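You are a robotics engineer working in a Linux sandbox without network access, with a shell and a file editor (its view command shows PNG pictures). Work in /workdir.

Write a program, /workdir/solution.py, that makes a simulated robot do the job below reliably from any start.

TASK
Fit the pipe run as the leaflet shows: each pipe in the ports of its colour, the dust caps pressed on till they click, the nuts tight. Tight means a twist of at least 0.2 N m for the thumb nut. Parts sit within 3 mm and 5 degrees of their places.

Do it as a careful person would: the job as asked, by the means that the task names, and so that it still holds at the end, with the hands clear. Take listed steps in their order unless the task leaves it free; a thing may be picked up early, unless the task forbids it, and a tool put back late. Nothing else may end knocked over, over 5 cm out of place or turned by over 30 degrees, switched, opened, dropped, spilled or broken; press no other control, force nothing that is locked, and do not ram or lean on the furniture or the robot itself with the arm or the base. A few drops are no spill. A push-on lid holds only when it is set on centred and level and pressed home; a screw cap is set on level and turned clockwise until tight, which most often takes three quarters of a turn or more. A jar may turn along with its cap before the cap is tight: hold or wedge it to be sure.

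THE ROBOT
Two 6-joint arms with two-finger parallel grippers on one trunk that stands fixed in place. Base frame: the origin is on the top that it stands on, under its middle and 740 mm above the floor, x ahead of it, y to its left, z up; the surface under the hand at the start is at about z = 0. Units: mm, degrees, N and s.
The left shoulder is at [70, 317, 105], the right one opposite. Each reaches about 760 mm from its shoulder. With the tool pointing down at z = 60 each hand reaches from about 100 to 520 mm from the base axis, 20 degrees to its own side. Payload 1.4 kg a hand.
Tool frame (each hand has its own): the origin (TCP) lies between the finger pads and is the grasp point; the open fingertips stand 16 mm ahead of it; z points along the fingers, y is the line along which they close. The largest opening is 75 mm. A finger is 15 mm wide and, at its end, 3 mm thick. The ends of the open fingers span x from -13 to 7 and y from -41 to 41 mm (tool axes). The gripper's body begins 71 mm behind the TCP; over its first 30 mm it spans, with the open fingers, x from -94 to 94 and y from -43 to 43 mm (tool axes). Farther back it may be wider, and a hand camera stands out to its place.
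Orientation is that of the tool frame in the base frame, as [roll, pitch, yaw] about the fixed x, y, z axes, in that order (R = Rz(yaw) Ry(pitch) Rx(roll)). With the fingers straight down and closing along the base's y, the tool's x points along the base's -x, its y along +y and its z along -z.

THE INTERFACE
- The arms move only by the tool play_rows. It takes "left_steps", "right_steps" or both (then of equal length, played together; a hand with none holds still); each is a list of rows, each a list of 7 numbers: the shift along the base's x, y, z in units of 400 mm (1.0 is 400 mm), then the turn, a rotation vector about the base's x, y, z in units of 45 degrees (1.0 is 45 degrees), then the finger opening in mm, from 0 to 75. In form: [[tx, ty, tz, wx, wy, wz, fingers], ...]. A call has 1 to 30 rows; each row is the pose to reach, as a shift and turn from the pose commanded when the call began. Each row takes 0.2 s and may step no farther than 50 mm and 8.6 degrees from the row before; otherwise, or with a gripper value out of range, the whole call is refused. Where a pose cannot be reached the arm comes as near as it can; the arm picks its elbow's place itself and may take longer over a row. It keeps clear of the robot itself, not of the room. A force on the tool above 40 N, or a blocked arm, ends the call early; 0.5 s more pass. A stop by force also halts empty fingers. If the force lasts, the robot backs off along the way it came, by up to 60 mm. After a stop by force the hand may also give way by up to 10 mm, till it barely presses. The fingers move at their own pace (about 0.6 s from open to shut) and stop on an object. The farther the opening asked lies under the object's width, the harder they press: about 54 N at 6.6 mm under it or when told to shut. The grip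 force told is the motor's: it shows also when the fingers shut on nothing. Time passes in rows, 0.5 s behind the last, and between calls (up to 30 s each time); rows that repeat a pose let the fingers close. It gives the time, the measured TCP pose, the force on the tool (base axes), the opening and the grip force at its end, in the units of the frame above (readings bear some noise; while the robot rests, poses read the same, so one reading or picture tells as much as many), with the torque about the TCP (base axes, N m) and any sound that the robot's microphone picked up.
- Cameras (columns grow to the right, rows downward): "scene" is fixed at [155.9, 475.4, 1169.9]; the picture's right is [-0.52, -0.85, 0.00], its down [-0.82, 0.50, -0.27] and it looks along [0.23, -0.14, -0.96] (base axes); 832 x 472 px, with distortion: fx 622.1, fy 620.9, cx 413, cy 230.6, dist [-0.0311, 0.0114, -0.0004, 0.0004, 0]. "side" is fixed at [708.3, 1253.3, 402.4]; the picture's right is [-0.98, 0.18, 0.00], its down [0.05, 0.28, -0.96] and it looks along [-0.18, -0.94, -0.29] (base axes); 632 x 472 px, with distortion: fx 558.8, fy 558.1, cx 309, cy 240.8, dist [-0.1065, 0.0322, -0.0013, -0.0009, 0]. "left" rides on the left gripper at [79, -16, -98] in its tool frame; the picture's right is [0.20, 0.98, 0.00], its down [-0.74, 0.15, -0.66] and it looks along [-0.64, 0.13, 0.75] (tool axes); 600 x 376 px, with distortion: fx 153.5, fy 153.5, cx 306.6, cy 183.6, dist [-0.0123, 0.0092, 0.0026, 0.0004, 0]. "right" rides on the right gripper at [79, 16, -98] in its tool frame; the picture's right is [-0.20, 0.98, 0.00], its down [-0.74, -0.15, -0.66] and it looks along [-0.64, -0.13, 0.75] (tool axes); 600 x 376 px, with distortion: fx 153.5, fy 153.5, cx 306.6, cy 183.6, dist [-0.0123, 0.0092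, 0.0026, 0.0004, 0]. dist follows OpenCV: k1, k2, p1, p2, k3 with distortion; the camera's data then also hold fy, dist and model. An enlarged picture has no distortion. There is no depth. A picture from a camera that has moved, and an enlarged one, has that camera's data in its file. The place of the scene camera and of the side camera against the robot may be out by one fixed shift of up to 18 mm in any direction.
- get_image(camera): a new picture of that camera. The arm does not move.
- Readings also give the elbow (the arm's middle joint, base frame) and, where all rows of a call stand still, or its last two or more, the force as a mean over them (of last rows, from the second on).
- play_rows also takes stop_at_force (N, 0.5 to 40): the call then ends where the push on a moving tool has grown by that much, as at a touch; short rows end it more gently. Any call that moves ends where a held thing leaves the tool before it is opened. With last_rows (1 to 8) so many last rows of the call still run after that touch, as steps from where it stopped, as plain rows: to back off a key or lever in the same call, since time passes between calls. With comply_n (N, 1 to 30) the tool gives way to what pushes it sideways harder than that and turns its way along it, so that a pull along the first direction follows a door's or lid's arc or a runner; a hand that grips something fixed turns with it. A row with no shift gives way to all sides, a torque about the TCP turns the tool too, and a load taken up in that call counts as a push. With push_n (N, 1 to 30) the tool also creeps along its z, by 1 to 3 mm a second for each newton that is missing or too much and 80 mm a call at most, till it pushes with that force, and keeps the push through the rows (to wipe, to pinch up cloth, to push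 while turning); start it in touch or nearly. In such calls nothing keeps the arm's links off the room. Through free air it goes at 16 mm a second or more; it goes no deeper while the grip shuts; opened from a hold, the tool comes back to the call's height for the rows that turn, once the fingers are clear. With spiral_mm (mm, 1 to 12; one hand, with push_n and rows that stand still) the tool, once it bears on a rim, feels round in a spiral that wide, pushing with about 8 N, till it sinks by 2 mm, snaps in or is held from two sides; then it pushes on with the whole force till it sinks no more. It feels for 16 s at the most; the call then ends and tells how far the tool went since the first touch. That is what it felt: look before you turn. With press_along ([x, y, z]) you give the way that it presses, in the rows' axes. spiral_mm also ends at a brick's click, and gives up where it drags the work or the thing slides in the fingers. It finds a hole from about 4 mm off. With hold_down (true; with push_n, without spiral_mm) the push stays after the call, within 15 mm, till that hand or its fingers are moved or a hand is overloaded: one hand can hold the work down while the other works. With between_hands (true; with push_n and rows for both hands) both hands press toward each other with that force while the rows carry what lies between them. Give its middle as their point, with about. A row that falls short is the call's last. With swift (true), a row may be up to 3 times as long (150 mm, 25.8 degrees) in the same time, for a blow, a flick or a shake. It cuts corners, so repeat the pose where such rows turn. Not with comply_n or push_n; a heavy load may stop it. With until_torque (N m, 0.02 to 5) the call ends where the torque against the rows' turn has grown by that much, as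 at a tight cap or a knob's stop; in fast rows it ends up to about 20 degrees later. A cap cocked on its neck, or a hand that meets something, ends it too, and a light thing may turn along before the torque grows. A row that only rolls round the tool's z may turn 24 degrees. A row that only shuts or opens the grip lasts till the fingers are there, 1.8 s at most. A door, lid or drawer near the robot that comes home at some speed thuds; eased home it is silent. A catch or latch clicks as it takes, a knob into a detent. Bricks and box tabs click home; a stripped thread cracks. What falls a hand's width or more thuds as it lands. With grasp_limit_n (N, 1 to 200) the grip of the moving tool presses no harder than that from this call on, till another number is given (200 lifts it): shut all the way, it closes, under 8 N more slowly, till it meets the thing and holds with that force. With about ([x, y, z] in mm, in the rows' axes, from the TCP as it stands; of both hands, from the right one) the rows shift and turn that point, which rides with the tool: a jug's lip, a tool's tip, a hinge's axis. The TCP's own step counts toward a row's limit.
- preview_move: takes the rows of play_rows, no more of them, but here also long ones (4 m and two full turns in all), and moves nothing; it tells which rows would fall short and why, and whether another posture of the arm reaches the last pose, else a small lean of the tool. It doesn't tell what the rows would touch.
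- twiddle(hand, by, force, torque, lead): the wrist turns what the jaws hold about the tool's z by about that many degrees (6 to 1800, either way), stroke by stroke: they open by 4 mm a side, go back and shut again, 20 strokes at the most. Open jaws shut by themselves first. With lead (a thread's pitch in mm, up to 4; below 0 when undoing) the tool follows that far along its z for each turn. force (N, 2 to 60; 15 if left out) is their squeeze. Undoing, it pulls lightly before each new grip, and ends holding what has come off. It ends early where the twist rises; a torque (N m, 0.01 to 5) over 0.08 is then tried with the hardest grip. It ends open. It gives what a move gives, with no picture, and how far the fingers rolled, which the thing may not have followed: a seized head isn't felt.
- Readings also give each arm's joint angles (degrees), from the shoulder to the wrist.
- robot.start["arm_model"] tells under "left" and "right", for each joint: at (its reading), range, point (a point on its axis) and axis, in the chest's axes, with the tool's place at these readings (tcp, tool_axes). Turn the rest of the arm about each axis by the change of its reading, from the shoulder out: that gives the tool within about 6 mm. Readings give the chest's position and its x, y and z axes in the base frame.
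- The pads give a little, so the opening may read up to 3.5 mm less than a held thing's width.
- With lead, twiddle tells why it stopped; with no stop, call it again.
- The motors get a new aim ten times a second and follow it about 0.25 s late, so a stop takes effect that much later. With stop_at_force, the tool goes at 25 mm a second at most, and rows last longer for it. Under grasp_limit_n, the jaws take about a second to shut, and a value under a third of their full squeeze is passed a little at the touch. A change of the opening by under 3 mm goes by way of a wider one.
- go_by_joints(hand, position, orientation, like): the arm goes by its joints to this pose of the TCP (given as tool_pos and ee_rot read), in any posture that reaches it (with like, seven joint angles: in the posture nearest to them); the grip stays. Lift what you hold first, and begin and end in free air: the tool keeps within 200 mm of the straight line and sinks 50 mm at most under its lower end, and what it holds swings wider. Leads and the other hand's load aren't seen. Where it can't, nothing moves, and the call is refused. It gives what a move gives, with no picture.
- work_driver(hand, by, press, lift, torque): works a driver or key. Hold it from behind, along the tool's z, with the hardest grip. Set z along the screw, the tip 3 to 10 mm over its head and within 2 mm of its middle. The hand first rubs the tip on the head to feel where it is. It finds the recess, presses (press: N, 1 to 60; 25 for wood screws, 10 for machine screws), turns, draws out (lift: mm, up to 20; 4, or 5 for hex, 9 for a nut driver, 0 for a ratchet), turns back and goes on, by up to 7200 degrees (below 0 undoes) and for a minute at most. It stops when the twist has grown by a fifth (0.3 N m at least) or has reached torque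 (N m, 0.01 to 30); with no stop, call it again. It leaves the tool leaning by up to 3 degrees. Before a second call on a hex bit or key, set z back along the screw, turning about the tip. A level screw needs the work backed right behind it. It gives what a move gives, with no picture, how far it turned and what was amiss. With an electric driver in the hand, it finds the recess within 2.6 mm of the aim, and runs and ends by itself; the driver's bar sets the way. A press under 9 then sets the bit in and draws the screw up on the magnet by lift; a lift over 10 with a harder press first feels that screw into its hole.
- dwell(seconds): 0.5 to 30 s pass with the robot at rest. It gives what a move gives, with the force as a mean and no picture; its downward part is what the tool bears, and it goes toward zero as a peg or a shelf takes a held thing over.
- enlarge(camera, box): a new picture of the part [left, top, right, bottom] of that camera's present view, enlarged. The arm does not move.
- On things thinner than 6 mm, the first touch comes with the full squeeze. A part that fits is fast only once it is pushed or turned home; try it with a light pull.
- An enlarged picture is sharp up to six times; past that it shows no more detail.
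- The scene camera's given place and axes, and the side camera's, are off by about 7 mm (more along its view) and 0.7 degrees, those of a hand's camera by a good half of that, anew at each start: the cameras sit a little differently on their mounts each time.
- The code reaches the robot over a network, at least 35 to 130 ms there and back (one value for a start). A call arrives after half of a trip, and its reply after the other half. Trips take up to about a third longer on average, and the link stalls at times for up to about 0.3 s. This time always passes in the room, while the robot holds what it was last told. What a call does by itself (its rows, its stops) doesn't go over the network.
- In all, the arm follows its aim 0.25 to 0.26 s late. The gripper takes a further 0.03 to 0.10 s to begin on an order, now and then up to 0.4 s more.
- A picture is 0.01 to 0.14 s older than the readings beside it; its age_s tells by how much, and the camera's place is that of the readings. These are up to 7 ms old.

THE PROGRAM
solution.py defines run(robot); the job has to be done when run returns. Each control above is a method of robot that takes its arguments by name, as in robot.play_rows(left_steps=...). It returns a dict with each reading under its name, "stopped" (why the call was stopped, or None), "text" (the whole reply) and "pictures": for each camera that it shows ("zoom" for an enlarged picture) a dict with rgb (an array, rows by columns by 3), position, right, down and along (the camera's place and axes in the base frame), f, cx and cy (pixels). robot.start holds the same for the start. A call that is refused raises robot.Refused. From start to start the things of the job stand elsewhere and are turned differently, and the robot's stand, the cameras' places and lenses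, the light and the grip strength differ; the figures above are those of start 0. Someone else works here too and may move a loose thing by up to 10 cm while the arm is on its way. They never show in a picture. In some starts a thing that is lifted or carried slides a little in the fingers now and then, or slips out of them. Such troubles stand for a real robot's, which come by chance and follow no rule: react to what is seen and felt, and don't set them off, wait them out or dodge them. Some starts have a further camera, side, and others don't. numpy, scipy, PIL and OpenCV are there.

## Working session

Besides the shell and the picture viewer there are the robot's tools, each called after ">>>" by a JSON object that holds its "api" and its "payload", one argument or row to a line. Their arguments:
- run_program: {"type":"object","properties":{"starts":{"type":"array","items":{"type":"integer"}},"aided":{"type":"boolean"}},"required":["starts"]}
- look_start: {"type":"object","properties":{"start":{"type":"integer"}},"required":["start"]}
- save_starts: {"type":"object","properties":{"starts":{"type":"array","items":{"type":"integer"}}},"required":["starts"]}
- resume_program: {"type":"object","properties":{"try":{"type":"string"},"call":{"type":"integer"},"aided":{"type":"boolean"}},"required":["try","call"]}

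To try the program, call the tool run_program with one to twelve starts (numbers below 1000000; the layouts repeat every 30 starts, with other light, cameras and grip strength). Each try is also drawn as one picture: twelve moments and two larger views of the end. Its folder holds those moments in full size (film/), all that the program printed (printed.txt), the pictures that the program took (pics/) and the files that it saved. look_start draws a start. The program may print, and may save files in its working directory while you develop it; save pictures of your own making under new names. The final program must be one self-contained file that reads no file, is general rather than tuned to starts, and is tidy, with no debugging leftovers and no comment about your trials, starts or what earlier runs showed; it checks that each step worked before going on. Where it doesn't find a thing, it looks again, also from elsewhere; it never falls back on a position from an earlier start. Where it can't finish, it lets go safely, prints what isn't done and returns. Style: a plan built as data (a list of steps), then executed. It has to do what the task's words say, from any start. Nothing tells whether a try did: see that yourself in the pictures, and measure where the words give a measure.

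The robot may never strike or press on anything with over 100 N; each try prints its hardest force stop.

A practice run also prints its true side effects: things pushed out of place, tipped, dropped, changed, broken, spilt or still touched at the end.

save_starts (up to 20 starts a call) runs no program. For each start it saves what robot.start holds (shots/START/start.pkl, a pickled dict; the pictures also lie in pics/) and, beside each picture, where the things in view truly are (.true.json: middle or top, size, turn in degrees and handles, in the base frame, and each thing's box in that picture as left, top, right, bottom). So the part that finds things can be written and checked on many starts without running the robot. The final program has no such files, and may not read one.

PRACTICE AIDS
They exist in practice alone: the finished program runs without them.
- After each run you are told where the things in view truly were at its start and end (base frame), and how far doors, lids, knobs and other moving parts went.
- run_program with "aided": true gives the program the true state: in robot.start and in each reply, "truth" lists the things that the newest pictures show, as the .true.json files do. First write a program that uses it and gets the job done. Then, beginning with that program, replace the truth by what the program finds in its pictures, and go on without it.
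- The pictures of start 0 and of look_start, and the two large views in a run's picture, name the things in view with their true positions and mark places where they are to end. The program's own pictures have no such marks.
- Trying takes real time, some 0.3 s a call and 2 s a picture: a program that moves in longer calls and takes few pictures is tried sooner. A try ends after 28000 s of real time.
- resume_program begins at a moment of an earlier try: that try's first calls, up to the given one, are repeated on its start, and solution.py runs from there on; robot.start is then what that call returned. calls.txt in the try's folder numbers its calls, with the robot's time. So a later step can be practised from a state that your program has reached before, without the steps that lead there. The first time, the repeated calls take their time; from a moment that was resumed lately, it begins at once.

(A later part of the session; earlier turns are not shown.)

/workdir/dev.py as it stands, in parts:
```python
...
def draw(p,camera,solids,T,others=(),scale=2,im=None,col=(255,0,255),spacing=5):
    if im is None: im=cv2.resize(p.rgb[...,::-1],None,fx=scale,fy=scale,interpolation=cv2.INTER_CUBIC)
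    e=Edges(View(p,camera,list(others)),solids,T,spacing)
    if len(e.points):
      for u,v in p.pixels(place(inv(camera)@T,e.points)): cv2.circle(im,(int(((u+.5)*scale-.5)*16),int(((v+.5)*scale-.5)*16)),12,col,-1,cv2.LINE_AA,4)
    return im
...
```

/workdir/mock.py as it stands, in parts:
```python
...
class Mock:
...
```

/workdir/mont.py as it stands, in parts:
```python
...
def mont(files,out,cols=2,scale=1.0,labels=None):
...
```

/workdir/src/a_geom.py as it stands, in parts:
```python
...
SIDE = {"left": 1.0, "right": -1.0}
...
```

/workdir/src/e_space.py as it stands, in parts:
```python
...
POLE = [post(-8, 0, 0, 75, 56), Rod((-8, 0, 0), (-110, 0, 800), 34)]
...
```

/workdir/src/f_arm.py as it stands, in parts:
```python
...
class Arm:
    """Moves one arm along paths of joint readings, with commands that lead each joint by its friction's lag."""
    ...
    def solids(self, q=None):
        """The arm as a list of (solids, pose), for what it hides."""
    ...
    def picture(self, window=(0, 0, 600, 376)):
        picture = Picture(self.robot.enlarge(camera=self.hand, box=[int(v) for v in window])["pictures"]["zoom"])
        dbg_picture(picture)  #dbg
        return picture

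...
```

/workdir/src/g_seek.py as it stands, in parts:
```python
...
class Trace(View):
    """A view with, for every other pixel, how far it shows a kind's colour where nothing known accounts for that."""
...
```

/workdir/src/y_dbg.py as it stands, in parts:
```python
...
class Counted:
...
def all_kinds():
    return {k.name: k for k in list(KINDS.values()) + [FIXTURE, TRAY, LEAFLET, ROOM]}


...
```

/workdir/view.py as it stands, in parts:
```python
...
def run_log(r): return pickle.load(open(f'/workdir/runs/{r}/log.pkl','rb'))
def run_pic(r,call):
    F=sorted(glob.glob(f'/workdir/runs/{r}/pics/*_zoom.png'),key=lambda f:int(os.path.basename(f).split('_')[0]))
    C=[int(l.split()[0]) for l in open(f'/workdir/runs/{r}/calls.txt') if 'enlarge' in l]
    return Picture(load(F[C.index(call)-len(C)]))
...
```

>>> {"api": "run_program", "payload": {
  "starts": [18,0,3,4,5,6,7,10,12,13,15,16],
  "aided": true
}}

```text
start 18: the program ran to its end; ended at 815 s after 426 calls; force stops 0; side effects: none; picture: runs/016_start18/film.png
truly, at the start (base frame, mm): red banded pipe middle [444.0, 288.0, 23.0], turned 0.0 degrees; yellow banded pipe middle [342.0, 21.0, 27.0], turned 0.0 degrees; blue banded pipe middle [311.0, -7.0, 16.0], turned 180.0 degrees; green banded pipe middle [342.0, 169.0, 39.0], turned 0.0 degrees; purple banded pipe middle [342.0, 132.0, 39.0], turned 0.0 degrees; black clamp block middle [181.0, -766.0, 9.0], turned 89.0 degrees; black clamp block middle [376.0, -428.0, 9.0], turned 88.0 degrees; brown clamp block middle [193.0, -529.0, 12.0], turned -75.0 degrees; brown clamp block middle [508.0, -729.0, 12.0], turned 163.0 degrees; cream clamp block middle [156.0, -659.0, 8.0], turned 153.0 degrees; cream clamp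 block middle [368.0, -518.0, 8.0], turned 72.0 degrees; thumb nut middle [471.0, -569.0, 10.0], turned 146.0 degrees; thumb nut middle [228.0, -640.0, 10.0], turned -104.0 degrees; thumb nut middle [210.0, -446.0, 10.0], turned 118.0 degrees; thumb nut middle [508.0, -493.0, 10.0], turned 0.0 degrees; dust cap middle [168.0, -342.0, 9.0], turned -163.0 degrees
truly, at the end (base frame, mm): red banded pipe middle [444.0, 288.0, 23.0], turned 0.0 degrees; yellow banded pipe middle [342.0, 21.0, 27.0], turned 0.0 degrees; blue banded pipe middle [311.0, -7.0, 16.0], turned 180.0 degrees; green banded pipe middle [342.0, 169.0, 39.0], turned 0.0 degrees; purple banded pipe middle [148.0, -616.0, 47.0], turned 46.0 degrees; black clamp block middle [181.0, -766.0, 9.0], turned 89.0 degrees; black clamp block middle [377.0, -427.0, 9.0], turned 86.0 degrees; brown clamp block middle [275.0, -483.0, 12.0], turned -58.0 degrees; brown clamp block middle [508.0, -729.0, 12.0], turned 163.0 degrees; cream clamp block middle [156.0, -659.0, 8.0], turned 153.0 degrees; cream clamp block middle [368.0, -518.0, 8.0], turned 72.0 degrees; thumb nut middle [471.0, -569.0, 10.0], turned 146.0 degrees; thumb nut middle [228.0, -640.0, 10.0], turned -104.0 degrees; thumb nut middle [213.0, -459.0, 14.0], turned -171.0 degrees; thumb nut middle [508.0, -493.0, 10.0], turned 0.0 degrees; dust cap middle [168.0, -342.0, 9.0], turned -163.0 degrees
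brown:NOT FOUND@327[ 279. -409.]t1 cap:NOT FOUND@578[ 425. -208.]t0 purple:ready2@795[ 142. -620.]t5 nut:take the thumb nut is not where it was@809[ 206. -449.]t0

start 0: the program ran to its end; ended at 481 s after 284 calls; force stops 0; side effects: none; picture: runs/016_start0/film.png
truly, at the start (base frame, mm): red banded pipe middle [626.0, 333.0, 23.0], turned -127.0 degrees; yellow banded pipe middle [681.0, 480.0, 27.0], turned -45.0 degrees; blue banded pipe middle [707.0, 506.0, 27.0], turned -45.0 degrees; green banded pipe middle [786.0, 585.0, 39.0], turned -45.0 degrees; purple banded pipe middle [759.0, 559.0, 39.0], turned -45.0 degrees; black clamp block middle [348.0, 188.0, 9.0], turned -140.0 degrees; black clamp block middle [371.0, -112.0, 9.0], turned -158.0 degrees; brown clamp block middle [196.0, 65.0, 12.0], turned 42.0 degrees; brown clamp block middle [371.0, 70.0, 12.0], turned -133.0 degrees; cream clamp block middle [190.0, 269.0, 8.0], turned 30.0 degrees; cream clamp block middle [443.0, 135.0, 8.0], turned 135.0 degrees; thumb nut middle [260.0, 416.0, 10.0], turned -60.0 degrees; thumb nut middle [307.0, -171.0, 10.0], turned -145.0 degrees; thumb nut middle [135.0, -69.0, 10.0], turned 145.0 degrees; thumb nut middle [252.0, 134.0, 10.0], turned -100.0 degrees; dust cap middle [122.0, 374.0, 9.0], turned -9.0 degrees
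truly, at the end (base frame, mm): red banded pipe middle [622.0, 336.0, 23.0], turned -126.0 degrees; yellow banded pipe middle [336.0, 413.0, 23.0], turned 32.0 degrees; blue banded pipe middle [707.0, 506.0, 27.0], turned -45.0 degrees; green banded pipe middle [786.0, 585.0, 39.0], turned -45.0 degrees; purple banded pipe middle [759.0, 559.0, 39.0], turned -45.0 degrees; black clamp block middle [348.0, 188.0, 9.0], turned -140.0 degrees; black clamp block middle [371.0, -112.0, 9.0], turned -158.0 degrees; brown clamp block middle [346.0, 562.0, 12.0], turned 126.0 degrees; brown clamp block middle [371.0, 70.0, 12.0], turned -133.0 degrees; cream clamp block middle [190.0, 269.0, 8.0], turned 30.0 degrees; cream clamp block middle [443.0, 135.0, 8.0], turned 135.0 degrees; thumb nut middle [260.0, 416.0, 10.0], turned -60.0 degrees; thumb nut middle [307.0, -171.0, 10.0], turned -145.0 degrees; thumb nut middle [135.0, -69.0, 10.0], turned 145.0 degrees; thumb nut middle [504.0, 103.0, 16.0], turned 160.0 degrees; dust cap middle [122.0, 374.0, 9.0], turned -9.0 degrees
yellow:ready0@137[346. 414.]t0 nut:NOT FOUND@352[486. 211.]t1 brown:ready0@403[435. 252.]t1 cap:take no free way for the left arm@474

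start 3: the program ran to its end; ended at 788 s after 404 calls; force stops 0; side effects: none; picture: runs/016_start3/film.png
truly, at the start (base frame, mm): red banded pipe middle [429.0, 243.0, 23.0], turned 163.0 degrees; yellow banded pipe middle [257.0, -54.0, 25.0], turned -156.0 degrees; blue banded pipe middle [342.0, 58.0, 27.0], turned 0.0 degrees; green banded pipe middle [342.0, 169.0, 39.0], turned 0.0 degrees; purple banded pipe middle [342.0, 132.0, 39.0], turned 0.0 degrees; black clamp block middle [261.0, -469.0, 9.0], turned -110.0 degrees; black clamp block middle [320.0, -590.0, 9.0], turned 180.0 degrees; brown clamp block middle [101.0, -427.0, 12.0], turned -104.0 degrees; brown clamp block middle [450.0, -532.0, 12.0], turned -94.0 degrees; cream clamp block middle [143.0, -569.0, 8.0], turned 20.0 degrees; cream clamp block middle [507.0, -653.0, 8.0], turned -149.0 degrees; thumb nut middle [414.0, -707.0, 10.0], turned 152.0 degrees; thumb nut middle [342.0, -706.0, 10.0], turned 92.0 degrees; thumb nut middle [182.0, -286.0, 10.0], turned -157.0 degrees; thumb nut middle [422.0, -400.0, 10.0], turned -28.0 degrees; dust cap middle [152.0, -674.0, 9.0], turned 24.0 degrees
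truly, at the end (base frame, mm): red banded pipe middle [429.0, 243.0, 23.0], turned 163.0 degrees; yellow banded pipe middle [347.0, 360.0, 23.0], turned -172.0 degrees; blue banded pipe middle [47.0, -659.0, 23.0], turned 102.0 degrees; green banded pipe middle [342.0, 169.0, 39.0], turned 0.0 degrees; purple banded pipe middle [342.0, 132.0, 39.0], turned 0.0 degrees; black clamp block middle [261.0, -468.0, 9.0], turned -110.0 degrees; black clamp block middle [320.0, -590.0, 9.0], turned 180.0 degrees; brown clamp block middle [101.0, -427.0, 12.0], turned -104.0 degrees; brown clamp block middle [450.0, -532.0, 12.0], turned -94.0 degrees; cream clamp block middle [143.0, -569.0, 8.0], turned 20.0 degrees; cream clamp block middle [507.0, -653.0, 8.0], turned -149.0 degrees; thumb nut middle [414.0, -707.0, 10.0], turned 152.0 degrees; thumb nut middle [342.0, -706.0, 10.0], turned 92.0 degrees; thumb nut middle [182.0, -286.0, 10.0], turned -157.0 degrees; thumb nut middle [468.0, -290.0, 10.0], turned 177.0 degrees; dust cap middle [152.0, -674.0, 9.0], turned 24.0 degrees
blue:ready1@181[  39. -659.]t0 nut:NOT FOUND@510[ 341. -238.]t0 cap:ready0@734[ 274. -608.]t0 black:ready0@779[ 254. -470.]t0

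start 4: the program ran to its end; ended at 758 s after 416 calls; force stops 0; side effects: none; picture: runs/016_start4/film.png
truly, at the start (base frame, mm): red banded pipe middle [400.0, 440.0, 23.0], turned -157.0 degrees; yellow banded pipe middle [366.0, 108.0, 25.0], turned -49.0 degrees; blue banded pipe middle [342.0, 258.0, 27.0], turned 0.0 degrees; green banded pipe middle [342.0, 369.0, 39.0], turned 0.0 degrees; purple banded pipe middle [342.0, 332.0, 39.0], turned 0.0 degrees; black clamp block middle [230.0, -251.0, 9.0], turned -86.0 degrees; black clamp block middle [421.0, -255.0, 9.0], turned -92.0 degrees; brown clamp block middle [291.0, -303.0, 12.0], turned -87.0 degrees; brown clamp block middle [260.0, -544.0, 12.0], turned 100.0 degrees; cream clamp block middle [256.0, -360.0, 8.0], turned -83.0 degrees; cream clamp block middle [539.0, -336.0, 8.0], turned -98.0 degrees; thumb nut middle [169.0, 21.0, 10.0], turned -19.0 degrees; thumb nut middle [17.0, -194.0, 10.0], turned 24.0 degrees; thumb nut middle [310.0, -437.0, 10.0], turned 13.0 degrees; thumb nut middle [81.0, -426.0, 10.0], turned -161.0 degrees; dust cap middle [419.0, -307.0, 9.0], turned 57.0 degrees
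truly, at the end (base frame, mm): red banded pipe middle [387.0, 537.0, 23.0], turned 92.0 degrees; yellow banded pipe middle [366.0, 108.0, 25.0], turned -49.0 degrees; blue banded pipe middle [342.0, 258.0, 27.0], turned 0.0 degrees; green banded pipe middle [342.0, 365.0, 39.0], turned 0.0 degrees; purple banded pipe middle [342.0, 332.0, 39.0], turned 0.0 degrees; black clamp block middle [229.0, -252.0, 9.0], turned -86.0 degrees; black clamp block middle [421.0, -255.0, 9.0], turned -92.0 degrees; brown clamp block middle [291.0, -303.0, 12.0], turned -87.0 degrees; brown clamp block middle [260.0, -544.0, 12.0], turned 100.0 degrees; cream clamp block middle [106.0, -77.0, 8.0], turned -24.0 degrees; cream clamp block middle [539.0, -336.0, 8.0], turned -98.0 degrees; thumb nut middle [169.0, 21.0, 10.0], turned -19.0 degrees; thumb nut middle [17.0, -194.0, 10.0], turned 24.0 degrees; thumb nut middle [392.0, -297.0, 10.0], turned 39.0 degrees; thumb nut middle [81.0, -426.0, 10.0], turned -161.0 degrees; dust cap middle [419.0, -307.0, 9.0], turned 57.0 degrees
cream:ready1@187[113. -80.]t0 red:carry4@605[393. 535.]t10 nut:ready0@688[ 400. -301.]t0 cap:ready0@744[ 264. -334.]t0

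start 5: the program ran to its end; ended at 807 s after 403 calls; force stops 0; side effects: none; picture: runs/016_start5/film.png
truly, at the start (base frame, mm): red banded pipe middle [326.0, 159.0, 24.0], turned -12.0 degrees; yellow banded pipe middle [342.0, 221.0, 27.0], turned 0.0 degrees; blue banded pipe middle [342.0, 258.0, 27.0], turned 0.0 degrees; green banded pipe middle [342.0, 369.0, 39.0], turned 0.0 degrees; purple banded pipe middle [342.0, 332.0, 39.0], turned 0.0 degrees; black clamp block middle [435.0, -21.0, 9.0], turned -174.0 degrees; black clamp block middle [423.0, -248.0, 9.0], turned -90.0 degrees; brown clamp block middle [318.0, -349.0, 12.0], turned 171.0 degrees; brown clamp block middle [449.0, -292.0, 12.0], turned -85.0 degrees; cream clamp block middle [154.0, -490.0, 8.0], turned 28.0 degrees; cream clamp block middle [72.0, -131.0, 8.0], turned -60.0 degrees; thumb nut middle [443.0, -161.0, 10.0], turned 71.0 degrees; thumb nut middle [122.0, -232.0, 10.0], turned -27.0 degrees; thumb nut middle [245.0, -254.0, 10.0], turned -93.0 degrees; thumb nut middle [525.0, -395.0, 10.0], turned -108.0 degrees; dust cap middle [444.0, -208.0, 9.0], turned -123.0 degrees
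truly, at the end (base frame, mm): red banded pipe middle [243.0, -675.0, 23.0], turned 177.0 degrees; yellow banded pipe middle [391.0, 106.0, 32.0], turned 13.0 degrees; blue banded pipe middle [342.0, 258.0, 27.0], turned 0.0 degrees; green banded pipe middle [342.0, 369.0, 39.0], turned 0.0 degrees; purple banded pipe middle [342.0, 332.0, 39.0], turned 0.0 degrees; black clamp block middle [435.0, -21.0, 9.0], turned -174.0 degrees; black clamp block middle [378.0, -144.0, 43.0], turned -90.0 degrees; brown clamp block middle [318.0, -349.0, 12.0], turned 171.0 degrees; brown clamp block middle [420.0, -335.0, 12.0], turned -84.0 degrees; cream clamp block middle [154.0, -490.0, 8.0], turned 28.0 degrees; cream clamp block middle [72.0, -131.0, 8.0], turned -60.0 degrees; thumb nut middle [443.0, -161.0, 10.0], turned 71.0 degrees; thumb nut middle [122.0, -232.0, 10.0], turned -27.0 degrees; thumb nut middle [253.0, -257.0, 10.0], turned -8.0 degrees; thumb nut middle [525.0, -395.0, 10.0], turned -108.0 degrees; dust cap middle [444.0, -208.0, 9.0], turned -123.0 degrees
cap:LOST AGAIN@339[  51. -561.]t105 yellow:ready1@483[332. 131.]t9 nut:NOT FOUND@743[ 274. -166.]t0 black:ready0@792[ 380. -143.]t1

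start 6: the program ran to its end; ended at 690 s after 343 calls; force stops 0; side effects: none; picture: runs/016_start6/film.png
truly, at the start (base frame, mm): red banded pipe middle [342.0, 445.0, 27.0], turned 0.0 degrees; yellow banded pipe middle [323.0, 621.0, 23.0], turned 159.0 degrees; blue banded pipe middle [280.0, 315.0, 23.0], turned -178.0 degrees; green banded pipe middle [342.0, 519.0, 39.0], turned 0.0 degrees; purple banded pipe middle [342.0, 482.0, 39.0], turned 0.0 degrees; black clamp block middle [265.0, -93.0, 9.0], turned -85.0 degrees; black clamp block middle [434.0, -109.0, 9.0], turned -91.0 degrees; brown clamp block middle [355.0, -412.0, 12.0], turned -113.0 degrees; brown clamp block middle [455.0, -157.0, 12.0], turned 87.0 degrees; cream clamp block middle [261.0, -190.0, 8.0], turned 79.0 degrees; cream clamp block middle [529.0, -209.0, 8.0], turned -91.0 degrees; thumb nut middle [165.0, -36.0, 10.0], turned -35.0 degrees; thumb nut middle [380.0, -286.0, 10.0], turned 28.0 degrees; thumb nut middle [634.0, -202.0, 10.0], turned 5.0 degrees; thumb nut middle [57.0, -160.0, 10.0], turned -105.0 degrees; dust cap middle [503.0, -273.0, 9.0], turned -122.0 degrees
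truly, at the end (base frame, mm): red banded pipe middle [341.0, 425.0, 39.0], turned -4.0 degrees; yellow banded pipe middle [323.0, 621.0, 23.0], turned 159.0 degrees; blue banded pipe middle [280.0, 315.0, 23.0], turned -178.0 degrees; green banded pipe middle [342.0, 519.0, 39.0], turned 0.0 degrees; purple banded pipe middle [342.0, 482.0, 39.0], turned 0.0 degrees; black clamp block middle [265.0, -93.0, 9.0], turned -85.0 degrees; black clamp block middle [434.0, -109.0, 9.0], turned -91.0 degrees; brown clamp block middle [355.0, -412.0, 12.0], turned -113.0 degrees; brown clamp block middle [455.0, -157.0, 12.0], turned 87.0 degrees; cream clamp block middle [280.0, 62.0, 23.0], turned 2.0 degrees; cream clamp block middle [529.0, -209.0, 8.0], turned -91.0 degrees; thumb nut middle [52.0, 23.0, 10.0], turned 104.0 degrees; thumb nut middle [380.0, -286.0, 10.0], turned 28.0 degrees; thumb nut middle [634.0, -202.0, 10.0], turned 5.0 degrees; thumb nut middle [57.0, -160.0, 10.0], turned -105.0 degrees; dust cap middle [503.0, -273.0, 9.0], turned -122.0 degrees
(carry0: no way found to bring the cream block to) cream:FAILED@142[275.  64.]t92 cap:ready1@296[103. -97.]t0 red:ready0@356[336. 417.]t0 nut:NOT FOUND@683[234.  50.]t0

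start 7: the program ran to its end; ended at 365 s after 201 calls; force stops 0; side effects: none; picture: runs/016_start7/film.png
truly, at the start (base frame, mm): red banded pipe middle [238.0, 790.0, 23.0], turned -170.0 degrees; yellow banded pipe middle [342.0, 521.0, 27.0], turned 0.0 degrees; blue banded pipe middle [439.0, 374.0, 23.0], turned 75.0 degrees; green banded pipe middle [342.0, 669.0, 39.0], turned 0.0 degrees; purple banded pipe middle [342.0, 632.0, 39.0], turned 0.0 degrees; black clamp block middle [147.0, -12.0, 9.0], turned -110.0 degrees; black clamp block middle [419.0, 110.0, 9.0], turned -175.0 degrees; brown clamp block middle [356.0, -249.0, 12.0], turned -173.0 degrees; brown clamp block middle [459.0, -6.0, 12.0], turned -94.0 degrees; cream clamp block middle [278.0, -64.0, 8.0], turned 2.0 degrees; cream clamp block middle [410.0, -65.0, 8.0], turned -80.0 degrees; thumb nut middle [155.0, 277.0, 10.0], turned -94.0 degrees; thumb nut middle [173.0, 95.0, 10.0], turned -52.0 degrees; thumb nut middle [125.0, -186.0, 10.0], turned -87.0 degrees; thumb nut middle [265.0, -175.0, 10.0], turned -170.0 degrees; dust cap middle [404.0, -121.0, 9.0], turned 128.0 degrees
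truly, at the end (base frame, mm): red banded pipe middle [84.0, 579.0, 23.0], turned -67.0 degrees; yellow banded pipe middle [342.0, 521.0, 27.0], turned 0.0 degrees; blue banded pipe middle [439.0, 374.0, 23.0], turned 75.0 degrees; green banded pipe middle [342.0, 663.0, 39.0], turned 0.0 degrees; purple banded pipe middle [342.0, 638.0, 39.0], turned 0.0 degrees; black clamp block middle [147.0, -12.0, 9.0], turned -110.0 degrees; black clamp block middle [419.0, 110.0, 9.0], turned -175.0 degrees; brown clamp block middle [356.0, -249.0, 12.0], turned -173.0 degrees; brown clamp block middle [459.0, -6.0, 12.0], turned -94.0 degrees; cream clamp block middle [318.0, 5.0, 8.0], turned 18.0 degrees; cream clamp block middle [410.0, -65.0, 8.0], turned -80.0 degrees; thumb nut middle [155.0, 277.0, 10.0], turned -94.0 degrees; thumb nut middle [244.0, 188.0, 44.0], turned -24.0 degrees; thumb nut middle [125.0, -186.0, 10.0], turned -87.0 degrees; thumb nut middle [265.0, -175.0, 10.0], turned -170.0 degrees; dust cap middle [268.0, 424.0, 43.0], turned -146.0 degrees
cream:ready0@116[309.   3.]t0 cap:ready0@185[263. 422.]t1 red:ready1@292[ 80. 577.]t0 nut:ready0@352[237. 187.]t4

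start 10: the program ran to its end; ended at 716 s after 338 calls; force stops 0; side effects: none; picture: runs/016_start10/film.png
truly, at the start (base frame, mm): red banded pipe middle [256.0, -88.0, 25.0], turned -146.0 degrees; yellow banded pipe middle [356.0, 229.0, 23.0], turned -18.0 degrees; blue banded pipe middle [342.0, 58.0, 27.0], turned 0.0 degrees; green banded pipe middle [342.0, 169.0, 39.0], turned 0.0 degrees; purple banded pipe middle [342.0, 132.0, 39.0], turned 0.0 degrees; black clamp block middle [154.0, -432.0, 9.0], turned -100.0 degrees; black clamp block middle [496.0, -735.0, 9.0], turned 61.0 degrees; brown clamp block middle [257.0, -502.0, 12.0], turned -90.0 degrees; brown clamp block middle [432.0, -421.0, 12.0], turned 156.0 degrees; cream clamp block middle [72.0, -584.0, 8.0], turned 180.0 degrees; cream clamp block middle [322.0, -567.0, 8.0], turned -97.0 degrees; thumb nut middle [156.0, -367.0, 10.0], turned -117.0 degrees; thumb nut middle [266.0, -627.0, 10.0], turned -135.0 degrees; thumb nut middle [362.0, -650.0, 10.0], turned 116.0 degrees; thumb nut middle [464.0, -646.0, 10.0], turned 36.0 degrees; dust cap middle [281.0, -681.0, 9.0], turned 141.0 degrees
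truly, at the end (base frame, mm): red banded pipe middle [48.0, -677.0, 23.0], turned 138.0 degrees; yellow banded pipe middle [356.0, 229.0, 23.0], turned -18.0 degrees; blue banded pipe middle [342.0, 58.0, 27.0], turned 0.0 degrees; green banded pipe middle [425.0, 321.0, 35.0], turned -29.0 degrees; purple banded pipe middle [342.0, 132.0, 39.0], turned 0.0 degrees; black clamp block middle [154.0, -432.0, 9.0], turned -100.0 degrees; black clamp block middle [496.0, -735.0, 9.0], turned 61.0 degrees; brown clamp block middle [326.0, -202.0, 24.0], turned 92.0 degrees; brown clamp block middle [432.0, -421.0, 12.0], turned 156.0 degrees; cream clamp block middle [72.0, -584.0, 8.0], turned 180.0 degrees; cream clamp block middle [322.0, -567.0, 8.0], turned -97.0 degrees; thumb nut middle [156.0, -367.0, 10.0], turned -117.0 degrees; thumb nut middle [358.0, -519.0, 10.0], turned -115.0 degrees; thumb nut middle [362.0, -650.0, 10.0], turned 116.0 degrees; thumb nut middle [464.0, -646.0, 10.0], turned 36.0 degrees; dust cap middle [281.0, -681.0, 9.0], turned 141.0 degrees
(carry0: no way found to bring the brown block to) brown:FAILED@126[ 315. -205.]t179 green:ready0@245[ 258. -149.]t3 cap:ready0@451[302. -80.]t1 (seek: the right arm fell short) nut:FAILED@710[ 371. -478.]t1

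start 12: the program ran to its end; ended at 1064 s after 533 calls; force stops 0; side effects: none; picture: runs/016_start12/film.png
truly, at the start (base frame, mm): red banded pipe middle [333.0, 681.0, 23.0], turned 5.0 degrees; yellow banded pipe middle [442.0, 178.0, 23.0], turned -99.0 degrees; blue banded pipe middle [342.0, 458.0, 27.0], turned 0.0 degrees; green banded pipe middle [342.0, 569.0, 39.0], turned 0.0 degrees; purple banded pipe middle [342.0, 532.0, 39.0], turned 0.0 degrees; black clamp block middle [159.0, -359.0, 9.0], turned -11.0 degrees; black clamp block middle [393.0, -17.0, 9.0], turned -90.0 degrees; brown clamp block middle [274.0, -349.0, 12.0], turned 57.0 degrees; brown clamp block middle [403.0, -91.0, 12.0], turned 93.0 degrees; cream clamp block middle [132.0, 15.0, 8.0], turned -57.0 degrees; cream clamp block middle [396.0, -176.0, 8.0], turned -58.0 degrees; thumb nut middle [280.0, -265.0, 10.0], turned 91.0 degrees; thumb nut middle [565.0, -209.0, 10.0], turned 116.0 degrees; thumb nut middle [531.0, -348.0, 10.0], turned 78.0 degrees; thumb nut middle [171.0, -81.0, 10.0], turned 61.0 degrees; dust cap middle [248.0, -116.0, 9.0], turned 63.0 degrees
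truly, at the end (base frame, mm): red banded pipe middle [333.0, 681.0, 23.0], turned 5.0 degrees; yellow banded pipe middle [86.0, 680.0, 23.0], turned 151.0 degrees; blue banded pipe middle [342.0, 458.0, 27.0], turned 0.0 degrees; green banded pipe middle [342.0, 569.0, 39.0], turned 0.0 degrees; purple banded pipe middle [342.0, 532.0, 39.0], turned 0.0 degrees; black clamp block middle [159.0, -359.0, 9.0], turned -11.0 degrees; black clamp block middle [393.0, -17.0, 9.0], turned -90.0 degrees; brown clamp block middle [274.0, -349.0, 12.0], turned 57.0 degrees; brown clamp block middle [403.0, -91.0, 12.0], turned 93.0 degrees; cream clamp block middle [192.0, 8.0, 11.0], turned 8.0 degrees; cream clamp block middle [396.0, -176.0, 8.0], turned -58.0 degrees; thumb nut middle [280.0, -265.0, 10.0], turned 91.0 degrees; thumb nut middle [565.0, -209.0, 10.0], turned 116.0 degrees; thumb nut middle [531.0, -348.0, 10.0], turned 78.0 degrees; thumb nut middle [187.0, -71.0, 10.0], turned 64.0 degrees; dust cap middle [248.0, -116.0, 9.0], turned 63.0 degrees
cream:NOT FOUND@403[208.  39.]t1 nut:NOT FOUND@690[235. -47.]t1 yellow:ready1@815[ 84. 674.]t0 cap:NOT FOUND@1058[315. -27.]t0

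start 13: the program ran to its end; ended at 750 s after 391 calls; force stops 0; side effects: none; picture: runs/016_start13/film.png
truly, at the start (base frame, mm): red banded pipe middle [253.0, 309.0, 25.0], turned -134.0 degrees; yellow banded pipe middle [342.0, 421.0, 27.0], turned 0.0 degrees; blue banded pipe middle [342.0, 458.0, 27.0], turned 0.0 degrees; green banded pipe middle [342.0, 569.0, 39.0], turned 0.0 degrees; purple banded pipe middle [342.0, 532.0, 39.0], turned 0.0 degrees; black clamp block middle [101.0, 22.0, 9.0], turned -153.0 degrees; black clamp block middle [375.0, -72.0, 9.0], turned -167.0 degrees; brown clamp block middle [256.0, -107.0, 12.0], turned -85.0 degrees; brown clamp block middle [502.0, -118.0, 12.0], turned -89.0 degrees; cream clamp block middle [28.0, -134.0, 8.0], turned -81.0 degrees; cream clamp block middle [425.0, -337.0, 8.0], turned -4.0 degrees; thumb nut middle [242.0, -165.0, 10.0], turned 130.0 degrees; thumb nut middle [351.0, -309.0, 10.0], turned 172.0 degrees; thumb nut middle [284.0, -298.0, 10.0], turned 94.0 degrees; thumb nut middle [524.0, -252.0, 10.0], turned 12.0 degrees; dust cap middle [133.0, -133.0, 9.0], turned -49.0 degrees
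truly, at the end (base frame, mm): red banded pipe middle [43.0, 683.0, 23.0], turned -87.0 degrees; yellow banded pipe middle [342.0, 421.0, 27.0], turned 0.0 degrees; blue banded pipe middle [164.0, 622.0, 23.0], turned 62.0 degrees; green banded pipe middle [342.0, 569.0, 39.0], turned 0.0 degrees; purple banded pipe middle [342.0, 532.0, 39.0], turned 0.0 degrees; black clamp block middle [101.0, 22.0, 9.0], turned -153.0 degrees; black clamp block middle [375.0, -72.0, 9.0], turned -167.0 degrees; brown clamp block middle [335.0, 52.0, 46.0], turned -79.0 degrees; brown clamp block middle [502.0, -118.0, 12.0], turned -89.0 degrees; cream clamp block middle [28.0, -134.0, 8.0], turned -81.0 degrees; cream clamp block middle [425.0, -337.0, 8.0], turned -4.0 degrees; thumb nut middle [279.0, -85.0, 13.0], turned 92.0 degrees; thumb nut middle [351.0, -309.0, 10.0], turned 172.0 degrees; thumb nut middle [284.0, -298.0, 10.0], turned 94.0 degrees; thumb nut middle [524.0, -252.0, 10.0], turned 12.0 degrees; dust cap middle [297.0, 250.0, 21.0], turned -50.0 degrees
cap:ready0@266[291. 250.]t1 nut:NOT FOUND@575[274.  51.]t0 blue:ready1@684[156. 620.]t0 brown:ready0@740[331.  51.]t0

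start 15: the program ran to its end; ended at 765 s after 397 calls; force stops 0; side effects: none; picture: runs/016_start15/film.png
truly, at the start (base frame, mm): red banded pipe middle [342.0, 595.0, 27.0], turned 0.0 degrees; yellow banded pipe middle [331.0, 456.0, 25.0], turned -21.0 degrees; blue banded pipe middle [305.0, 746.0, 23.0], turned 154.0 degrees; green banded pipe middle [342.0, 669.0, 39.0], turned 0.0 degrees; purple banded pipe middle [342.0, 632.0, 39.0], turned 0.0 degrees; black clamp block middle [58.0, 152.0, 9.0], turned -115.0 degrees; black clamp block middle [272.0, -234.0, 9.0], turned -90.0 degrees; brown clamp block middle [155.0, -6.0, 12.0], turned 93.0 degrees; brown clamp block middle [500.0, -6.0, 12.0], turned -102.0 degrees; cream clamp block middle [311.0, -48.0, 8.0], turned -92.0 degrees; cream clamp block middle [405.0, -230.0, 8.0], turned -33.0 degrees; thumb nut middle [320.0, 10.0, 10.0], turned 149.0 degrees; thumb nut middle [143.0, -183.0, 10.0], turned 119.0 degrees; thumb nut middle [83.0, -111.0, 10.0], turned -68.0 degrees; thumb nut middle [388.0, 18.0, 10.0], turned -89.0 degrees; dust cap middle [171.0, -98.0, 9.0], turned -144.0 degrees
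truly, at the end (base frame, mm): red banded pipe middle [342.0, 595.0, 27.0], turned 0.0 degrees; yellow banded pipe middle [331.0, 456.0, 25.0], turned -21.0 degrees; blue banded pipe middle [402.0, 531.0, 32.0], turned 125.0 degrees; green banded pipe middle [342.0, 669.0, 39.0], turned 0.0 degrees; purple banded pipe middle [48.0, 660.0, 35.0], turned 97.0 degrees; black clamp block middle [277.0, 280.0, 21.0], turned -81.0 degrees; black clamp block middle [272.0, -234.0, 9.0], turned -90.0 degrees; brown clamp block middle [155.0, -6.0, 12.0], turned 93.0 degrees; brown clamp block middle [500.0, -6.0, 12.0], turned -102.0 degrees; cream clamp block middle [311.0, -48.0, 8.0], turned -92.0 degrees; cream clamp block middle [405.0, -230.0, 8.0], turned -33.0 degrees; thumb nut middle [373.0, 294.0, 22.0], turned -168.0 degrees; thumb nut middle [143.0, -183.0, 10.0], turned 119.0 degrees; thumb nut middle [83.0, -111.0, 10.0], turned -68.0 degrees; thumb nut middle [388.0, 18.0, 10.0], turned -89.0 degrees; dust cap middle [171.0, -98.0, 9.0], turned -144.0 degrees
cap:NOT FOUND@318[242.  78.]t0 blue:ready1@421[407. 526.]t30 black:ready0@472[281. 277.]t0 nut:NOT FOUND@753[367. 322.]t0

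start 16: the program ran to its end; ended at 552 s after 292 calls; force stops 0; side effects: none; picture: runs/016_start16/film.png
truly, at the start (base frame, mm): red banded pipe middle [342.0, 395.0, 27.0], turned 0.0 degrees; yellow banded pipe middle [238.0, 249.0, 25.0], turned -169.0 degrees; blue banded pipe middle [342.0, 358.0, 27.0], turned 0.0 degrees; green banded pipe middle [342.0, 469.0, 39.0], turned 0.0 degrees; purple banded pipe middle [342.0, 432.0, 39.0], turned 0.0 degrees; black clamp block middle [150.0, -77.0, 9.0], turned -138.0 degrees; black clamp block middle [423.0, -148.0, 9.0], turned -90.0 degrees; brown clamp block middle [266.0, -239.0, 12.0], turned -87.0 degrees; brown clamp block middle [401.0, -247.0, 12.0], turned -151.0 degrees; cream clamp block middle [378.0, -478.0, 8.0], turned 6.0 degrees; cream clamp block middle [541.0, -347.0, 8.0], turned -161.0 degrees; thumb nut middle [167.0, -294.0, 10.0], turned 122.0 degrees; thumb nut middle [314.0, -429.0, 10.0], turned 103.0 degrees; thumb nut middle [439.0, -18.0, 10.0], turned -161.0 degrees; thumb nut middle [-6.0, -198.0, 10.0], turned -6.0 degrees; dust cap middle [233.0, -318.0, 9.0], turned 88.0 degrees
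truly, at the end (base frame, mm): red banded pipe middle [342.0, 395.0, 27.0], turned 0.0 degrees; yellow banded pipe middle [238.0, 249.0, 25.0], turned -169.0 degrees; blue banded pipe middle [342.0, 358.0, 27.0], turned 0.0 degrees; green banded pipe middle [352.0, 431.0, 51.0], turned -8.0 degrees; purple banded pipe middle [342.0, 432.0, 39.0], turned 0.0 degrees; black clamp block middle [174.0, -63.0, 9.0], turned -152.0 degrees; black clamp block middle [423.0, -148.0, 9.0], turned -90.0 degrees; brown clamp block middle [266.0, -239.0, 12.0], turned -87.0 degrees; brown clamp block middle [401.0, -247.0, 12.0], turned -151.0 degrees; cream clamp block middle [378.0, -478.0, 8.0], turned 6.0 degrees; cream clamp block middle [541.0, -347.0, 8.0], turned -161.0 degrees; thumb nut middle [167.0, -294.0, 10.0], turned 122.0 degrees; thumb nut middle [377.0, -370.0, 10.0], turned 120.0 degrees; thumb nut middle [439.0, -18.0, 10.0], turned -161.0 degrees; thumb nut middle [-6.0, -198.0, 10.0], turned -6.0 degrees; dust cap middle [233.0, -318.0, 9.0], turned 88.0 degrees
nut:NOT FOUND@351[ 399. -340.]t0 black:ready0@404[169. -69.]t0 green:ready0@447[347. 426.]t0 cap:ready0@532[364. -91.]t5
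```

```bash
cd /workdir && for s in 18 3 16 12; do echo "== $s"; grep -E "MISSING|DROPPED|examine|RESULT|TROUBLE" runs/016_start$s/log.txt | cut -c1-170 | head -22; done; grep -h "legs" runs/016_start*/log.txt | awk '{print $4}' | sort -n | tr '\n' ' '
```

```text
== 18
[58 71s] MISSING []
[71 94s] DROPPED brown block [ 279. -409.   93.] 8 19
[83 117s] examine brown block [ 265. -499.    8.] pics [77, 79, 81, 83] sup 0.32 n 699 mid [ 266.5 -483.8   14.8] tilt 2.84 yaw -146.24 flat False
[99 150s] examine brown block [ 285. -466.   11.] pics [92, 94, 97, 99] sup 0.38 n 826 mid [ 265.4 -484.7   10.1] tilt 0.20 yaw 31.85 flat True
[119 190s] examine brown block [ 476. -713.    9.] pics [113, 115, 117, 119] NONE
[160 255s] examine brown block [465. 300.  12.] pics [154, 156, 158, 160] sup 0.20 n 360 mid [519.7 366.1   1.1] tilt 15.19 yaw 0.03 flat False
[187 313s] examine brown block [470. 340.  12.] pics [181, 183, 185, 187] sup 0.07 n 226 mid [489.2 248.3  63.2] tilt 83.63 yaw 174.98 flat False
[194 327s] RESULT brown:NOT FOUND@327[ 279. -409.]t1
[207 367s] DROPPED dust cap [ 425. -208.   77.] 23 34
[219 393s] examine dust cap [ 425. -259.   11.] pics [213, 215, 217, 219] sup 0.37 n 262 mid [ 424.1 -259.7    9.5] tilt 0.67 yaw -0.00 flat True
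[310 578s] examine dust cap [455. 334.   7.] pics [304, 306, 308, 310] NONE
[311 578s] RESULT cap:NOT FOUND@578[ 425. -208.]t0
[329 620s] DROPPED purple pipe [ 343. -195.  139.] 25 33
[343 647s] examine purple pipe [457. -91.   7.] pics [337, 339, 341, 343] sup 0.62 n 262 mid [ 464.  -207.2    7.1] tilt 50.14 yaw -87.26 flat False
[387 731s] examine purple pipe [  57. -650.   10.] pics [381, 383, 385, 387] sup 0.54 n 488 mid [  66.8 -640.6    7.8] tilt 85.16 yaw 47.33 flat True
[418 795s] examine purple pipe [  -1. -617.    6.] pics [412, 414, 416, 418] sup 0.68 n 317 mid [ 142.3 -619.8   74.5] tilt 5.09 yaw 45.77 flat False
[418 795s] RESULT purple:ready2@795[ 142. -620.]t5
[421 806s] TROUBLE take the thumb nut is not where it was
[423 809s] RESULT nut:take the thumb nut is not where it was@809[ 206. -449.]t0
== 3
[56 72s] MISSING []
[68 95s] DROPPED blue pipe [360. -70. 171.] 7 20
[81 115s] examine blue pipe [383. -15.  16.] pics [74, 77, 79, 81] sup 0.51 n 779 mid [362.9  -4.9  21.4] tilt 66.76 yaw -30.90 flat False
[114 181s] examine blue pipe [  28. -666.   10.] pics [107, 109, 111, 114] sup 0.48 n 702 mid [  39.4 -658.7   38.1] tilt 0.04 yaw 101.86 flat True
[114 181s] RESULT blue:ready1@181[  39. -659.]t0
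[125 209s] DROPPED thumb nut [ 341. -238.  140.] 11 21
[136 232s] examine thumb nut [ 457. -296.   12.] pics [130, 132, 134, 136] sup 0.18 n 254 mid [ 461.9 -291.     2.3] tilt 94.13 yaw 174.33 flat False
[156 281s] examine thumb nut [432.  18.  26.] pics [150, 152, 154, 156] sup 0.13 n 237 mid [425.6  57.3  21.9] tilt 77.09 yaw 0.94 flat False
[169 312s] examine thumb nut [ 285. -369.   46.] pics [161, 163, 166, 169] NONE
[185 346s] examine thumb nut [229.  25.  27.] pics [179, 181, 183, 185] sup 0.20 n 230 mid [227.7  55.3  13.1] tilt 46.24 yaw 61.05 flat False
[200 381s] examine thumb nut [ 490. -639.   25.] pics [193, 195, 198, 200] NONE
[220 419s] examine thumb nut [432.  66.  25.] pics [213, 216, 218, 220] sup 0.18 n 273 mid [436.1  58.7  10.6] tilt 25.91 yaw -1.40 flat False
[268 510s] examine thumb nut [225.  60.  27.] pics [261, 264, 266, 268] sup 0.20 n 213 mid [227.   19.3  10.2] tilt 26.55 yaw 176.59 flat False
[269 510s] RESULT nut:NOT FOUND@510[ 341. -238.]t0
[309 616s] DROPPED dust cap [ 303. -153.  108.] 31 40
[323 642s] examine dust cap [ 273. -212.   23.] pics [315, 318, 321, 323] sup 0.42 n 357 mid [ 273.5 -211.7   21.1] tilt 88.79 yaw 88.62 flat False
[360 707s] examine dust cap [ 273. -307.   42.] pics [351, 354, 357, 360] NONE
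[373 734s] examine dust cap [ 275. -608.   11.] pics [367, 369, 371, 373] sup 0.44 n 168 mid [ 274.1 -608.     7.2] tilt 0.14 yaw 0.00 flat True
[374 734s] RESULT cap:ready0@734[ 274. -608.]t0
[388 760s] DROPPED black block [ 282. -431.   78.] 2 15
[400 779s] examine black block [ 250. -477.    8.] pics [394, 396, 398, 400] sup 0.62 n 810 mid [ 254.4 -469.6    8.9] tilt 0.38 yaw 160.71 flat True
[401 779s] RESULT black:ready0@779[ 254. -470.]t0
== 16
[59 73s] MISSING []
[70 97s] DROPPED thumb nut [ 399. -340.   93.] 8 33
[85 127s] examine thumb nut [ 371. -387.    8.] pics [78, 80, 82, 85] sup 0.35 n 446 mid [ 372.  -374.8   12.1] tilt 0.24 yaw 120.13 flat True
[97 156s] examine thumb nut [ 368. -169.   25.] pics [91, 93, 95, 97] NONE
[144 236s] examine thumb nut [251. 371.  28.] pics [137, 139, 142, 144] sup 0.07 n 127 mid [296.9 395.6  19.9] tilt 90.30 yaw 35.89 flat False
[152 256s] examine thumb nut [239. 400.  28.] pics [146, 148, 150, 152] NONE
[167 283s] examine thumb nut [120. -61.  27.] pics [159, 162, 165, 167] sup 0.10 n 107 mid [ 77.1 -90.1 109.7] tilt 87.59 yaw 119.82 flat False
[196 351s] examine thumb nut [298. 405.  27.] pics [190, 192, 194, 196] NONE
[197 351s] RESULT nut:NOT FOUND@351[ 399. -340.]t0
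[212 377s] DROPPED black block [206. -54.  91.] 3 13
[224 404s] examine black block [166. -72.   9.] pics [218, 220, 222, 224] sup 0.44 n 787 mid [168.6 -69.5   9. ] tilt 0.54 yaw 117.37 flat True
[225 404s] RESULT black:ready0@404[169. -69.]t0
[236 428s] DROPPED green pipe [368. 364. 183.] 5 24
[248 447s] examine green pipe [365. 400.  33.] pics [242, 244, 246, 248] sup 0.62 n 588 mid [347.4 425.6  75.9] tilt 0.41 yaw -8.11 flat False
[249 447s] RESULT green:ready0@447[347. 426.]t0
[262 484s] DROPPED dust cap [364. -72.  77.] 16 17
[276 508s] examine dust cap [362. -90.  43.] pics [268, 271, 273, 276] sup 0.40 n 266 mid [363.5 -91.3  42.9] tilt 1.41 yaw 0.00 flat False
[287 532s] examine dust cap [ 341. -109.   10.] pics [280, 283, 285, 287] sup 0.52 n 136 mid [363.1 -90.6  42.7] tilt 5.26 yaw 0.07 flat False
[288 532s] RESULT cap:ready0@532[364. -91.]t5
== 12
[85 112s] MISSING []
[104 145s] DROPPED cream block [208.  39. 105.] 5 16
[117 171s] examine cream block [175.  -5.   9.] pics [110, 112, 114, 117] sup 0.28 n 568 mid [186.3   1.1  19.2] tilt 21.45 yaw 104.17 flat False
[127 199s] examine cream block [185.  40.  10.] pics [121, 123, 125, 127] sup 0.27 n 708 mid [185.7   1.5  13.2] tilt 84.39 yaw 103.07 flat False
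[150 237s] examine cream block [197. -54.  12.] pics [144, 146, 148, 150] sup 0.29 n 452 mid [189.1   2.   10.2] tilt 79.84 yaw 102.96 flat True
[204 353s] examine cream block [ 277. -273.   29.] pics [198, 200, 202, 204] sup 0.06 n 344 mid [ 292.7 -298.7   70.7] tilt 76.70 yaw 110.56 flat False
[221 392s] examine cream block [259. 289.  46.] pics [215, 217, 219, 221] sup 0.13 n 165 mid [346.8 343.4  75.4] tilt 98.63 yaw -122.05 flat False
[225 403s] RESULT cream:NOT FOUND@403[208.  39.]t1
[240 433s] DROPPED thumb nut [235. -47.  86.] 4 20
[253 459s] examine thumb nut [180. -70.   9.] pics [246, 248, 250, 253] sup 0.32 n 444 mid [186.9 -75.7  12.5] tilt 0.41 yaw -120.58 flat True
[295 547s] examine thumb nut [235. 413.  28.] pics [289, 291, 293, 295] sup 0.19 n 186 mid [232.7 414.9  14.5] tilt 58.94 yaw -0.46 flat False
[304 579s] examine thumb nut [ 32. 370.  11.] pics [297, 299, 301, 304] sup 0.15 n 200 mid [ 33.  378.5  -0.3] tilt 92.03 yaw 0.64 flat False
[328 632s] examine thumb nut [439. 416.  26.] pics [321, 323, 325, 328] sup 0.13 n 220 mid [445.5 417.1  18.8] tilt 77.19 yaw 152.86 flat False
[353 690s] RESULT nut:NOT FOUND@690[235. -47.]t1
[366 715s] DROPPED yellow pipe [344. 168. 127.] 8 14
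[378 740s] examine yellow pipe [446. 157.   9.] pics [372, 374, 376, 378] sup 0.52 n 688 mid [445.4 155.4   6.8] tilt 87.57 yaw -93.45 flat True
[415 815s] examine yellow pipe [ 77. 657.  10.] pics [409, 411, 413, 415] sup 0.64 n 617 mid [ 84.3 674.3  36.5] tilt 0.88 yaw 150.80 flat True
[415 815s] RESULT yellow:ready1@815[ 84. 674.]t0
[427 849s] DROPPED dust cap [315. -27.  70.] 3 10
[439 874s] examine dust cap [273. -59.   9.] pics [433, 435, 437, 439] sup 0.38 n 257 mid [276.7 -57.6   8.8] tilt 3.09 yaw 0.01 flat True
[495 987s] examine dust cap [279.  56.  44.] pics [487, 489, 492, 495] NONE
[531 1058s] RESULT cap:NOT FOUND@1058[315. -27.]t0
0.00 0.00 0.00 0.01 0.03 0.03 0.05 0.05 0.09 0.10 0.11 0.11 0.12 0.14 0.16 0.21 0.27 0.37 0.41 0.41 0.41 0.42 0.42 0.45 0.46 0.47 0.49 0.50 0.51 0.51 0.52 0.52 0.53 0.53 0.54 0.54 0.55 0.55 0.56 0.56 0.56 0.56 0.56 0.56 0.56 0.57 0.58 0.59 0.59 0.59 0.60 0.61 0.61 0.61 0.61 0.61 0.62 0.62 0.62 0.62 0.63 0.63 0.64 0.64 0.64 0.66 0.67 0.69 0.69 0.69 0.71 0.73 0.73 0.73 0.74 0.74 0.80 0.82 0.82 
```

```bash
cd /workdir && cat > ex.py <<'EOF'
# offline replay of examinations: python3 ex.py RUN:CALL ... -> v/a.png
from view import *
from mock import Mock
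from functools import lru_cache
K=all_kinds();_robot=Counted(Mock(1));_arms=[Arm(_robot,h) for h in SIDE]
@lru_cache(4)
def RL(r): return run_log(r)
def rebuild(r,v):
    for a,(q,terms,w) in zip(_arms,v['arms']): a.q,a.terms,a.width=q,terms,w
    robot=[(POLE,np.eye(4))]+[p for a in _arms for p in a.solids()]
    others=[(K[n].solids,T) for n,T in v['things'] if n!='room']+robot
    screens=robot+[(K[n].solids,T) for n,T in v['things'] if n=='leaflet']
    p=run_pic(r,v['call']);p.call=v['call']
    return Trace(p,v['camera'].copy(),others,screens,v['gain'],K[v['kind']])
def exam(r,call):
    e=[e for e in RL(r)['exams'] if e['call']==call][0]
    return e,[rebuild(r,v) for v in e['views']]
def true_near(r,e):
    key=e['kind'].split()
    L=[t for v in e['views'] for t in RL(r)['truth'].get(v['call'],[]) if all(k in t['name'] for k in key)]
    return min(L,key=lambda t:np.linalg.norm(np.array(t['centre'][:2])-e['at'][:2]),default=None)
def show(traces,kind,T,zoom=True):
    ims=[]
    for t in traces:
        whole=list(dict.fromkeys(kind.solids+kind.marks))
        im=t.picture.rgb[...,::-1].copy() if T is None else draw(t.picture,t.camera,whole,T,t.others,1,spacing=7)
        ims.append(im)
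    return ims
if __name__=='__main__':
    ims=[];lab=[]
    for a in sys.argv[1:]:
        s,c=a.split(':');r='016_start'+s if '_' not in s else s;e,tr=exam(r,int(c));t=true_near(r,e);print(a,e['kind'],t and (t['centre'],t['tilt'],t['yaw']))
        ims+=show(tr,K[e['kind']],e['pose']);lab+=[f"{a} {x.picture.call}" for x in tr]
    mont(ims,'v/a.png',4,0.62,lab)
EOF
python3 ex.py 18:99 3:136 12:150 16:85 12:439
```

```text
18:99 brown block ([275.0, -483.0, 12.0], 0, -58.0)
3:136 thumb nut ([468.0, -290.0, 10.0], 180, 177.0)
12:150 cream block ([192.0, 8.0, 11.0], 90, -1.0)
16:85 thumb nut ([377.0, -370.0, 10.0], 0, 120.0)
12:439 dust cap ([248.0, -116.0, 9.0], 0, 63.0)
```

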